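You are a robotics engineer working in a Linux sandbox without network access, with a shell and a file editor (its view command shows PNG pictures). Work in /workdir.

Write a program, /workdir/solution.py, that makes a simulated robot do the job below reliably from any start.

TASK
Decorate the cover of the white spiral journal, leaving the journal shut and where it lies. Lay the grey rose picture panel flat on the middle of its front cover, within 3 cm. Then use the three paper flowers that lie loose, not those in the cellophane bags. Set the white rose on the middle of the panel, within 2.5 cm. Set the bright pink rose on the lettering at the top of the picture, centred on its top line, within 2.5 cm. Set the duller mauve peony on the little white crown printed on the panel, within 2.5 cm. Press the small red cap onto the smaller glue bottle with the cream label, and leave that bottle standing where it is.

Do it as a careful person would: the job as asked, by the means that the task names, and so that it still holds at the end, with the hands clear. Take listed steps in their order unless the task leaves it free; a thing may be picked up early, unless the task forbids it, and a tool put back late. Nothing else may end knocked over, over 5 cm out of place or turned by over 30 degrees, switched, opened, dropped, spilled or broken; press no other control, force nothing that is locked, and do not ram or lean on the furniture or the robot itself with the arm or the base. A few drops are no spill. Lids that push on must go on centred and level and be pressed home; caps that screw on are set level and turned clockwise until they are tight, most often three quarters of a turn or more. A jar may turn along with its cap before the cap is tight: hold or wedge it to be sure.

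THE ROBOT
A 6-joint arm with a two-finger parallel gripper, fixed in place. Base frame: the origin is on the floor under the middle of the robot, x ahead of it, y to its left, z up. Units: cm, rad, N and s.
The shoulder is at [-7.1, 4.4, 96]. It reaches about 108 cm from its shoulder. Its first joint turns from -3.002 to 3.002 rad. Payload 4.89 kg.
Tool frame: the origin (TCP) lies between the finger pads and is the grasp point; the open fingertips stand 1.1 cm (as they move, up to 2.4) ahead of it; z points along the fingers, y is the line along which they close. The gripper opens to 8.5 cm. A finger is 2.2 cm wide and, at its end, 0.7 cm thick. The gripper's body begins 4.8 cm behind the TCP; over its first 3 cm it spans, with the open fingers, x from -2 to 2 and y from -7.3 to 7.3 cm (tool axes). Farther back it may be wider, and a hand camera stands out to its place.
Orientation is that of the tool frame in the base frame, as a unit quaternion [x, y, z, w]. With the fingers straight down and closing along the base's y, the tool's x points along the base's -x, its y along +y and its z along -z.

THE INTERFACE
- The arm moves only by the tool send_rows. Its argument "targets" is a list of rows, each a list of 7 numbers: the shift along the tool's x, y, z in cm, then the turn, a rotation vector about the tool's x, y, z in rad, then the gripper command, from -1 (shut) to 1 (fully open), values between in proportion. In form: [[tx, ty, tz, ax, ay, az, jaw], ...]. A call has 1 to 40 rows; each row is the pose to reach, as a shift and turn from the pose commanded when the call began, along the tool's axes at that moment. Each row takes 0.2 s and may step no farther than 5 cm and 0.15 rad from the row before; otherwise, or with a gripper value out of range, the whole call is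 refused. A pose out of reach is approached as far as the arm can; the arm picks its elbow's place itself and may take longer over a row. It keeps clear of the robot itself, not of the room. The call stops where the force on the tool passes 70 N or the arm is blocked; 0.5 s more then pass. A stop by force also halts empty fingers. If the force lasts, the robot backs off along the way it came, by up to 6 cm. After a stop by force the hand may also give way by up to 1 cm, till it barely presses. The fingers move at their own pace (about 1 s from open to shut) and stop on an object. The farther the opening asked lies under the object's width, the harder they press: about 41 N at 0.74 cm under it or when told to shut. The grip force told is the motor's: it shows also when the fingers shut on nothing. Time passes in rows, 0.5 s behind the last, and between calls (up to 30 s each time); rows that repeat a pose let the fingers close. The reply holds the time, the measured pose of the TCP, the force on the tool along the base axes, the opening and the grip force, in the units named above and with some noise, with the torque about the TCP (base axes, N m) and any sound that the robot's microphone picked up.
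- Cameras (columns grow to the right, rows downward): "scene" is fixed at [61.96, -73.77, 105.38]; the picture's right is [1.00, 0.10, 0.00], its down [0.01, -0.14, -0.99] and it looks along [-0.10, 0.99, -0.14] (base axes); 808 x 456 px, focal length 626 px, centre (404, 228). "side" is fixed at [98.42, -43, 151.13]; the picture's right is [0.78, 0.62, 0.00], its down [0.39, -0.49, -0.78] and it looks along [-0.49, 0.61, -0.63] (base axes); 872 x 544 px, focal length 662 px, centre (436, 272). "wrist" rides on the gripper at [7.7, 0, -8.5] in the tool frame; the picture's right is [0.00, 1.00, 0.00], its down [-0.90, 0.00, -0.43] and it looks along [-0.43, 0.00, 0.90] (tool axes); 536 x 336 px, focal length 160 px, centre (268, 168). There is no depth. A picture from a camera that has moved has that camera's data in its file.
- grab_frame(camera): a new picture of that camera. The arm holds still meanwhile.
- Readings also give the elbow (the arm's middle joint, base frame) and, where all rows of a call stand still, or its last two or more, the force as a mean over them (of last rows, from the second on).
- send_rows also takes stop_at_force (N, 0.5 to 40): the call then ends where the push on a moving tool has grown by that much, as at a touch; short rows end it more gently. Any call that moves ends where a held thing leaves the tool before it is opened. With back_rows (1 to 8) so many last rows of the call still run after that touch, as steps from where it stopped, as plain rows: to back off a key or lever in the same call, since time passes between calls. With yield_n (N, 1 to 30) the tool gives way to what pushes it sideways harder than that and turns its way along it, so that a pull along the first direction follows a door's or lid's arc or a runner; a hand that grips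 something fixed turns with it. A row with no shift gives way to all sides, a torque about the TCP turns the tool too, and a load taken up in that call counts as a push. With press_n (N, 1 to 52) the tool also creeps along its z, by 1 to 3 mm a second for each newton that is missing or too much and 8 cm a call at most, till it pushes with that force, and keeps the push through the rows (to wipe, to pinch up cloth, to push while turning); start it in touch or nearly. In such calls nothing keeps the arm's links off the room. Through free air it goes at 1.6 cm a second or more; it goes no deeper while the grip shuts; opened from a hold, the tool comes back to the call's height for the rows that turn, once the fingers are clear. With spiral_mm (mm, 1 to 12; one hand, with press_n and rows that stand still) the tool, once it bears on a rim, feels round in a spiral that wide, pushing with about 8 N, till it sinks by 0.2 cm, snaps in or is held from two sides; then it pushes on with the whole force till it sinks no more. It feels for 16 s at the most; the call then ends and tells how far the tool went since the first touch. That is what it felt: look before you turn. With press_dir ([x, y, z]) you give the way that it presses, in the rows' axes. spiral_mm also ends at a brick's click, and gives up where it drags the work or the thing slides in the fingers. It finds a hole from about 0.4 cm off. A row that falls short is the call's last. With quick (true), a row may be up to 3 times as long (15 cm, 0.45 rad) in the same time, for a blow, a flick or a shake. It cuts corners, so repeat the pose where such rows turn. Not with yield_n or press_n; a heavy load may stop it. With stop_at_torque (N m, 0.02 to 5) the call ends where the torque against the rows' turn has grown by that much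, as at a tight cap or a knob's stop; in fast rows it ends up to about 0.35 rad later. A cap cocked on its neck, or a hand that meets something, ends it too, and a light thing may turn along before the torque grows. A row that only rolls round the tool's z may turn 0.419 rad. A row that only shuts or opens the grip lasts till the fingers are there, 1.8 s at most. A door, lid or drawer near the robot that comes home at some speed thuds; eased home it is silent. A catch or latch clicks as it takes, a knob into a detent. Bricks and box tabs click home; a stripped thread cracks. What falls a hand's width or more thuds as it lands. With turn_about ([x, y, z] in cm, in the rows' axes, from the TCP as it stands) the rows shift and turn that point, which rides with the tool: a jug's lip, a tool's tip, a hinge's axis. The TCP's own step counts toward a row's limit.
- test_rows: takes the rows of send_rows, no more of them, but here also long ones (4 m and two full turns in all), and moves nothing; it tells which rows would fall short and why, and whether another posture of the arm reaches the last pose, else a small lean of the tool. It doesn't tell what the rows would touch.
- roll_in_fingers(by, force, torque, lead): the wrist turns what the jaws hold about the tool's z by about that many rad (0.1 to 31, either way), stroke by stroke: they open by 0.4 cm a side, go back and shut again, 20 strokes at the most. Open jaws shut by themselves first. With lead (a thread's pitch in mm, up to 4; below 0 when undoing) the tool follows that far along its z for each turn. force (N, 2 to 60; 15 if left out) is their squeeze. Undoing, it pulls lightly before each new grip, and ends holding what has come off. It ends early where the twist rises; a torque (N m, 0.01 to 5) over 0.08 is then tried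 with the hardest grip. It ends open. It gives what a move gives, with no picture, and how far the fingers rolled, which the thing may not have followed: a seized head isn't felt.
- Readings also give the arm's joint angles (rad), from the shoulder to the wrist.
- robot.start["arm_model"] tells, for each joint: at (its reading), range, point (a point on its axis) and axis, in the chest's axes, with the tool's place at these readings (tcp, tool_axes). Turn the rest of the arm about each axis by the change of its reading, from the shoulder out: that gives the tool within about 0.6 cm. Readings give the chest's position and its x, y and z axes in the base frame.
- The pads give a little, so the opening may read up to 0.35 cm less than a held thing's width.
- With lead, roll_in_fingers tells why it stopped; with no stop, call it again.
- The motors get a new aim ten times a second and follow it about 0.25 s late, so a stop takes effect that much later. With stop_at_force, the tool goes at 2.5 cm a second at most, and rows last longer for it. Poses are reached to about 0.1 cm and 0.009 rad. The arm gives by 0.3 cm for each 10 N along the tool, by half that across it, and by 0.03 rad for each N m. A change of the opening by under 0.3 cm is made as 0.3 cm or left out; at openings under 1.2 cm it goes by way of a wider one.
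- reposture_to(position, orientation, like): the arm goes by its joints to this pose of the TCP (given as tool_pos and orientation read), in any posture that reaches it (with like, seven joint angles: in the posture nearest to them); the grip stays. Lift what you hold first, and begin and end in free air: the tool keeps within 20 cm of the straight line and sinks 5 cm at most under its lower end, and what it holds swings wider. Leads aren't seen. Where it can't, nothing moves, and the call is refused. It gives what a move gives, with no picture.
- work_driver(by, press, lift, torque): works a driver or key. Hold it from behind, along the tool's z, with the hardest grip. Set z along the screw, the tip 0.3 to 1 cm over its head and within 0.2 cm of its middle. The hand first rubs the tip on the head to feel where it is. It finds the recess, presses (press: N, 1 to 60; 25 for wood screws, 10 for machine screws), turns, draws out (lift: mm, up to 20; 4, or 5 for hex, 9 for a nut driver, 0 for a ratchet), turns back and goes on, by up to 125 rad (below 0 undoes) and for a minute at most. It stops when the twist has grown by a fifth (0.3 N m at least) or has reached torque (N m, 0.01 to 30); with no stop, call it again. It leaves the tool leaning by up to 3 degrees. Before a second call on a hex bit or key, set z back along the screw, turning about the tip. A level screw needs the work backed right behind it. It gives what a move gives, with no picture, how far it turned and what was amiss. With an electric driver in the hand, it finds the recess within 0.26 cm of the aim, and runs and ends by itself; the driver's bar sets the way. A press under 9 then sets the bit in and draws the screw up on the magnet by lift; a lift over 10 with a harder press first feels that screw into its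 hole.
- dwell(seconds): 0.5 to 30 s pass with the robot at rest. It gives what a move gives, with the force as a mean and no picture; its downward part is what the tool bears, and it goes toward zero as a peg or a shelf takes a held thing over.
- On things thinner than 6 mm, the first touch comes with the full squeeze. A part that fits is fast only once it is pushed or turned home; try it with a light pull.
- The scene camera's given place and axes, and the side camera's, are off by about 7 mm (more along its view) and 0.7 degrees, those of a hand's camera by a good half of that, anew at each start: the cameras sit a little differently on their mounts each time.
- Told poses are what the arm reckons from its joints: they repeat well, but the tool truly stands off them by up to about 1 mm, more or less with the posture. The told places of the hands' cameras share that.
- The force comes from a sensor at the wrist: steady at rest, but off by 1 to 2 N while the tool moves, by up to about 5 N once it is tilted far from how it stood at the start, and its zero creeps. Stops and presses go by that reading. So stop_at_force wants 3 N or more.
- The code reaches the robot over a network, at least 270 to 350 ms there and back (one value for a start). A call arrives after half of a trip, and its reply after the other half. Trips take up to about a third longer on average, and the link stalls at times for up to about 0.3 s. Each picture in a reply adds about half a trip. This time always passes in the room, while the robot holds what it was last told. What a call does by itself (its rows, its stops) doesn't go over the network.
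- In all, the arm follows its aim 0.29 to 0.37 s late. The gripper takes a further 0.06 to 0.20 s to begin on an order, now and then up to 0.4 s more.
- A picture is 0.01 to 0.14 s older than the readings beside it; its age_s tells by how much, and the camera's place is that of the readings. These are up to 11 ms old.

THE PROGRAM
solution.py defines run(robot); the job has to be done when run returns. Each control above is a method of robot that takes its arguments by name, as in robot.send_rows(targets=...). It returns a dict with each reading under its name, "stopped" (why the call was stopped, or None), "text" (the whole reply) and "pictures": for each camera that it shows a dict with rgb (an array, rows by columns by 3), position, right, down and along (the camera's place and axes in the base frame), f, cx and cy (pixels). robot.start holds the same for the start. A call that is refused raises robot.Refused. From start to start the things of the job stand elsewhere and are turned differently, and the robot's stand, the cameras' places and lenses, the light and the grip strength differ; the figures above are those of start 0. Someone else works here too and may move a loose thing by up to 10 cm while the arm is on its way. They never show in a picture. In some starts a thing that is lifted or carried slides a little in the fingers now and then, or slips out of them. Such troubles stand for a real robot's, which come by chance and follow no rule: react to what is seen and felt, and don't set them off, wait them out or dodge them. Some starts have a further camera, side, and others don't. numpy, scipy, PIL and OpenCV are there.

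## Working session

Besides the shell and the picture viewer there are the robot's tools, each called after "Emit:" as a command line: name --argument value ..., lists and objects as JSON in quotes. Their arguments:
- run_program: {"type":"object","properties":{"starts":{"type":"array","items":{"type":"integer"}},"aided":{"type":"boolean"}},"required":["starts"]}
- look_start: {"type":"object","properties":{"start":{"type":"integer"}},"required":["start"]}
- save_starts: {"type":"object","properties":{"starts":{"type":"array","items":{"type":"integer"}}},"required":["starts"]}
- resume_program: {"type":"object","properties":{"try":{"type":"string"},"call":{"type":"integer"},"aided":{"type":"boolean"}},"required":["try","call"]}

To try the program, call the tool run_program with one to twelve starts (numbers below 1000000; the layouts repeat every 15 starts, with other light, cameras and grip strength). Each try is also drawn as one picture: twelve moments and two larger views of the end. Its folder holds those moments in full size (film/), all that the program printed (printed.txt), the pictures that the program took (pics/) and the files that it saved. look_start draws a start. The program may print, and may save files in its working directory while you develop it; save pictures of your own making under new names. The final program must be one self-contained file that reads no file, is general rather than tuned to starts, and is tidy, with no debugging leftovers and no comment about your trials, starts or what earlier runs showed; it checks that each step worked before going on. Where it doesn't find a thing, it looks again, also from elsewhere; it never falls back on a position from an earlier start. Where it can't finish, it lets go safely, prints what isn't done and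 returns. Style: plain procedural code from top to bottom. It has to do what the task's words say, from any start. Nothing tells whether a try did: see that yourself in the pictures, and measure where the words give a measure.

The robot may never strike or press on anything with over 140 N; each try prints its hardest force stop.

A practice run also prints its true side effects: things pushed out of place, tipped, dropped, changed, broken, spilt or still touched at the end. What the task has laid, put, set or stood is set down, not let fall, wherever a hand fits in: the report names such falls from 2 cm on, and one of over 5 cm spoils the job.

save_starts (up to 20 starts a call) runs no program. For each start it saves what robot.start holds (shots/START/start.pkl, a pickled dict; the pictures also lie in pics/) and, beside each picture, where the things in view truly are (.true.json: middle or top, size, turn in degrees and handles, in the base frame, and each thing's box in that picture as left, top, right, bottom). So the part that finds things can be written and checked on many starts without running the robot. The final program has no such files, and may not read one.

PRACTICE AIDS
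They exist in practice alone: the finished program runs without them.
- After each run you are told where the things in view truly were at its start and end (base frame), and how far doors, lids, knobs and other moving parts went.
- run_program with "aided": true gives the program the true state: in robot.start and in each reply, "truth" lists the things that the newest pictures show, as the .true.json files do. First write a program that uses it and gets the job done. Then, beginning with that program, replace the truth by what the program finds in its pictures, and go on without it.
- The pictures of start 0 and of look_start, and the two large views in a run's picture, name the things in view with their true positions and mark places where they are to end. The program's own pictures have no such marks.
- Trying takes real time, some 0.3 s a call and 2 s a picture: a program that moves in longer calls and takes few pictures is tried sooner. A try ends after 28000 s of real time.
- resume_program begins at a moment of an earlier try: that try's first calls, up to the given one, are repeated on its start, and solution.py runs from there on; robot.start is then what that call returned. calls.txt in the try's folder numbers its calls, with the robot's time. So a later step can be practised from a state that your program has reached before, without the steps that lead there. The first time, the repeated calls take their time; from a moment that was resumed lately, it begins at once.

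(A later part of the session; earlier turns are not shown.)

```bash
cd /workdir && head -5 runs/086_start2038/calls.txt; sed -n 55,85p runs/086_start2038/calls.txt | cut -c1-170; echo; grep -c "" runs/08[56]_*/calls.txt; grep -i -l "left the tool\|thud" runs/08[56]_*/calls.txt; ls runs/086_start2041/pics | wc -l; ls runs/086_start2040/pics | wc -l; ls runs/086_start2041/pics | grep png | tr '\n' ' '; echo; ls runs/085_start2033/pics | grep png | tr '\n' ' '
```

```text
1 1.1 s send_rows
2 2.6 s send_rows
3 5.2 s send_rows
4 7.8 s send_rows
5 8.1 s grab_frame
55 114.5 s send_rows
56 116.3 s send_rows
57 118.0 s send_rows
58 119.4 s send_rows
59 120.8 s send_rows
60 122.9 s send_rows
61 124.3 s send_rows
62 126.5 s send_rows
63 127.8 s send_rows
64 129.2 s send_rows
65 130.8 s send_rows
66 133.5 s send_rows
67 137.3 s reposture_to
68 139.7 s send_rows
69 143.2 s send_rows
70 144.4 s send_rows
71 145.6 s send_rows
72 145.8 s grab_frame
73 148.4 s send_rows
74 151.9 s send_rows
75 152.2 s grab_frame
76 155.8 s send_rows
77 156.1 s grab_frame
78 161.0 s send_rows
79 161.3 s grab_frame
80 163.6 s send_rows
81 165.2 s send_rows
82 166.7 s send_rows
83 169.0 s send_rows
84 169.3 s grab_frame
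85 170.9 s send_rows

runs/085_start2031/calls.txt:249
runs/085_start2032/calls.txt:253
runs/085_start2033/calls.txt:250
runs/085_start2034/calls.txt:252
runs/085_start2035/calls.txt:247
runs/085_start2036/calls.txt:238
runs/086_start2037/calls.txt:253
runs/086_start2038/calls.txt:308
runs/086_start2039/calls.txt:237
runs/086_start2040/calls.txt:245
runs/086_start2041/calls.txt:289
runs/086_start2042/calls.txt:240
90
88
000_scene.png 000_side.png 000_wrist.png 006_wrist.png 008_wrist.png 011_wrist.png 013_wrist.png 016_wrist.png 020_wrist.png 022_wrist.png 025_wrist.png 032_wrist.png 036_wrist.png 044_wrist.png 051_wrist.png 058_wrist.png 065_wrist.png 115_wrist.png 119_wrist.png 125_wrist.png 129_wrist.png 131_wrist.png 158_wrist.png 162_wrist.png 168_wrist.png 171_wrist.png 173_wrist.png 200_wrist.png 235_wrist.png 241_wrist.png 246_wrist.png 249_wrist.png 252_wrist.png 277_wrist.png 282_wrist.png 285_wrist.png 287_wrist.png 291_wrist.png 294_wrist.png 296_wrist.png 301_wrist.png 313_wrist.png 321_wrist.png 323_wrist.png 330_wrist.png 
000_scene.png 000_side.png 000_wrist.png 006_wrist.png 008_wrist.png 011_wrist.png 013_wrist.png 016_wrist.png 020_wrist.png 022_wrist.png 025_wrist.png 032_wrist.png 036_wrist.png 043_wrist.png 050_wrist.png 099_wrist.png 104_wrist.png 110_wrist.png 118_wrist.png 121_wrist.png 124_wrist.png 127_wrist.png 130_wrist.png 133_wrist.png 160_wrist.png 164_wrist.png 170_wrist.png 173_wrist.png 175_wrist.png 202_wrist.png 206_wrist.png 212_wrist.png 215_wrist.png 217_wrist.png 242_wrist.png 246_wrist.png 250_wrist.png 252_wrist.png 256_wrist.png 258_wrist.png 260_wrist.png 264_wrist.png 272_wrist.png 281_wrist.png 283_wrist.png 288_wrist.png 
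```

View /workdir/runs/086_start2041/film.png

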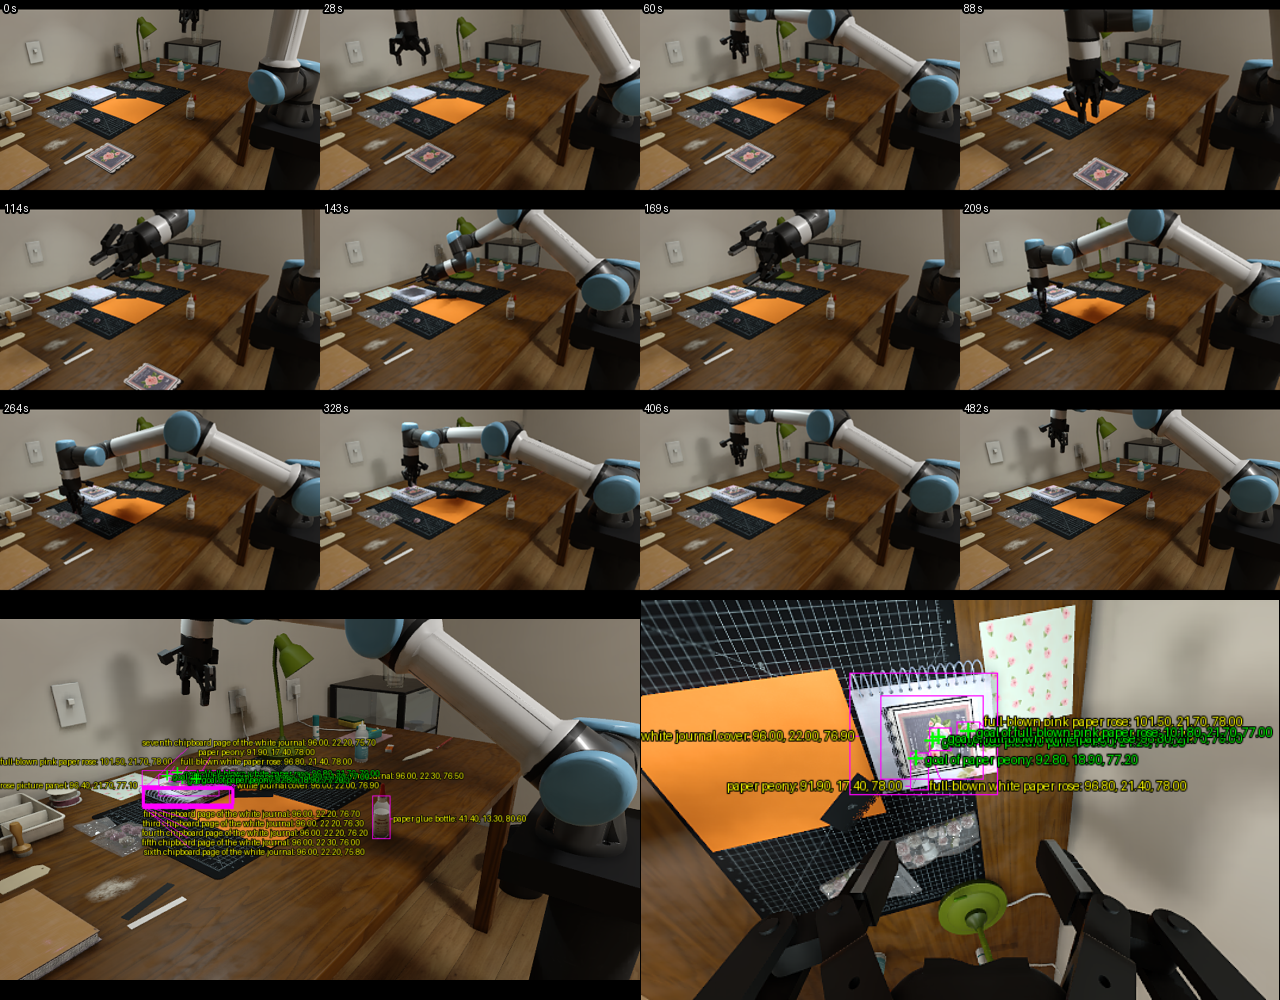

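```bash
cd /workdir && python3 -c "
from PIL import Image
ims=[Image.open('runs/086_start2041/pics/%s_wrist.png'%n).crop((168,40,368,200)).resize((600,480),Image.LANCZOS) for n in ('200','235')]
o=Image.new('RGB',(1200,480)); [o.paste(im,(600*i,0)) for i,im in enumerate(ims)]; o.save('/tmp/b.png')"
```

```text
(no output)
```

View /tmp/b.png

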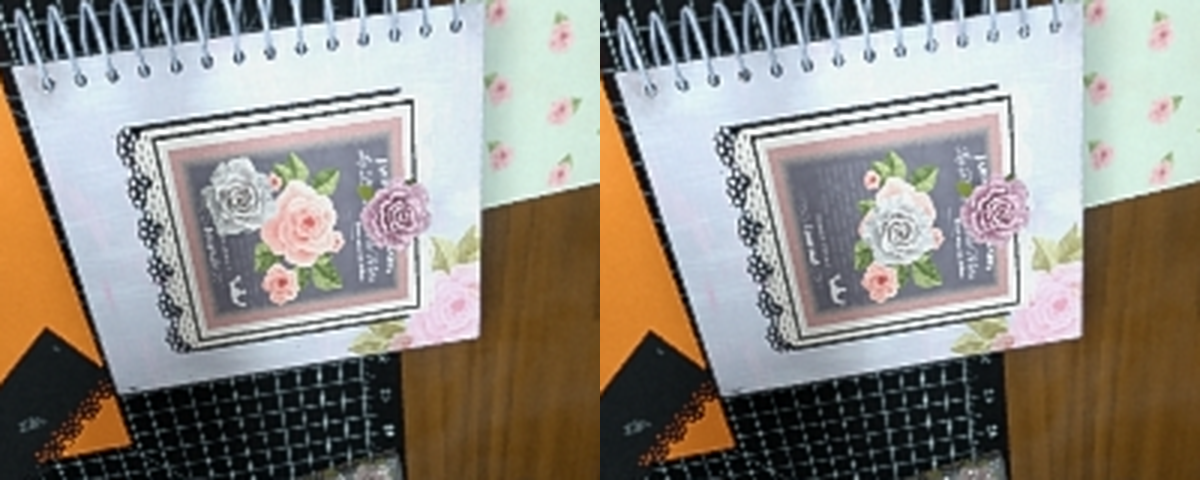

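```bash
cd /workdir && python3 -c "
from PIL import Image, ImageDraw
ns=('158','162','168','171','173','200')
o=Image.new('RGB',(1608,672))
for i,n in enumerate(ns):
    im=Image.open('runs/086_start2041/pics/%s_wrist.png'%n).convert('RGB'); ImageDraw.Draw(im).text((4,4),n,fill=(255,255,0)); o.paste(im,(536*(i%3),336*(i//3)))
o.save('/tmp/c.png')"
```

```text
(no output)
```

View /tmp/c.png

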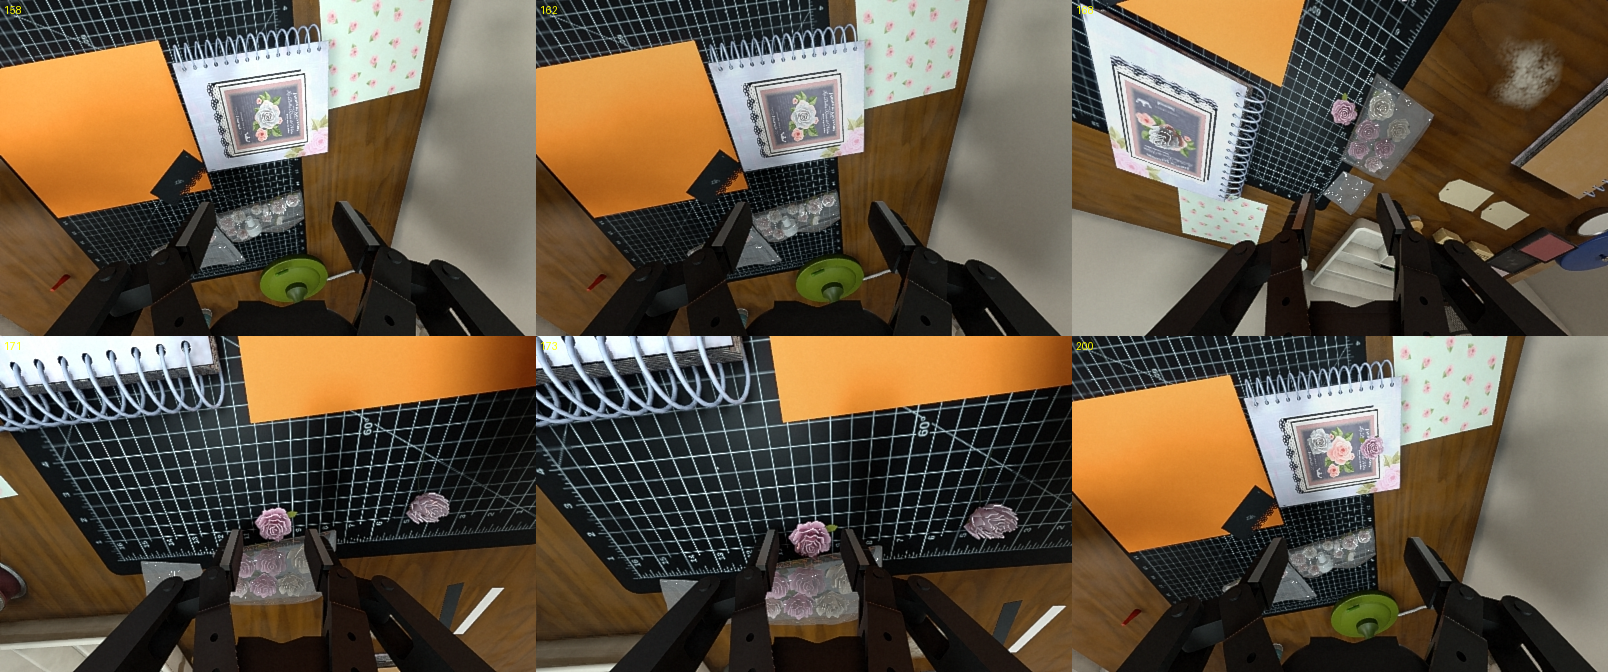

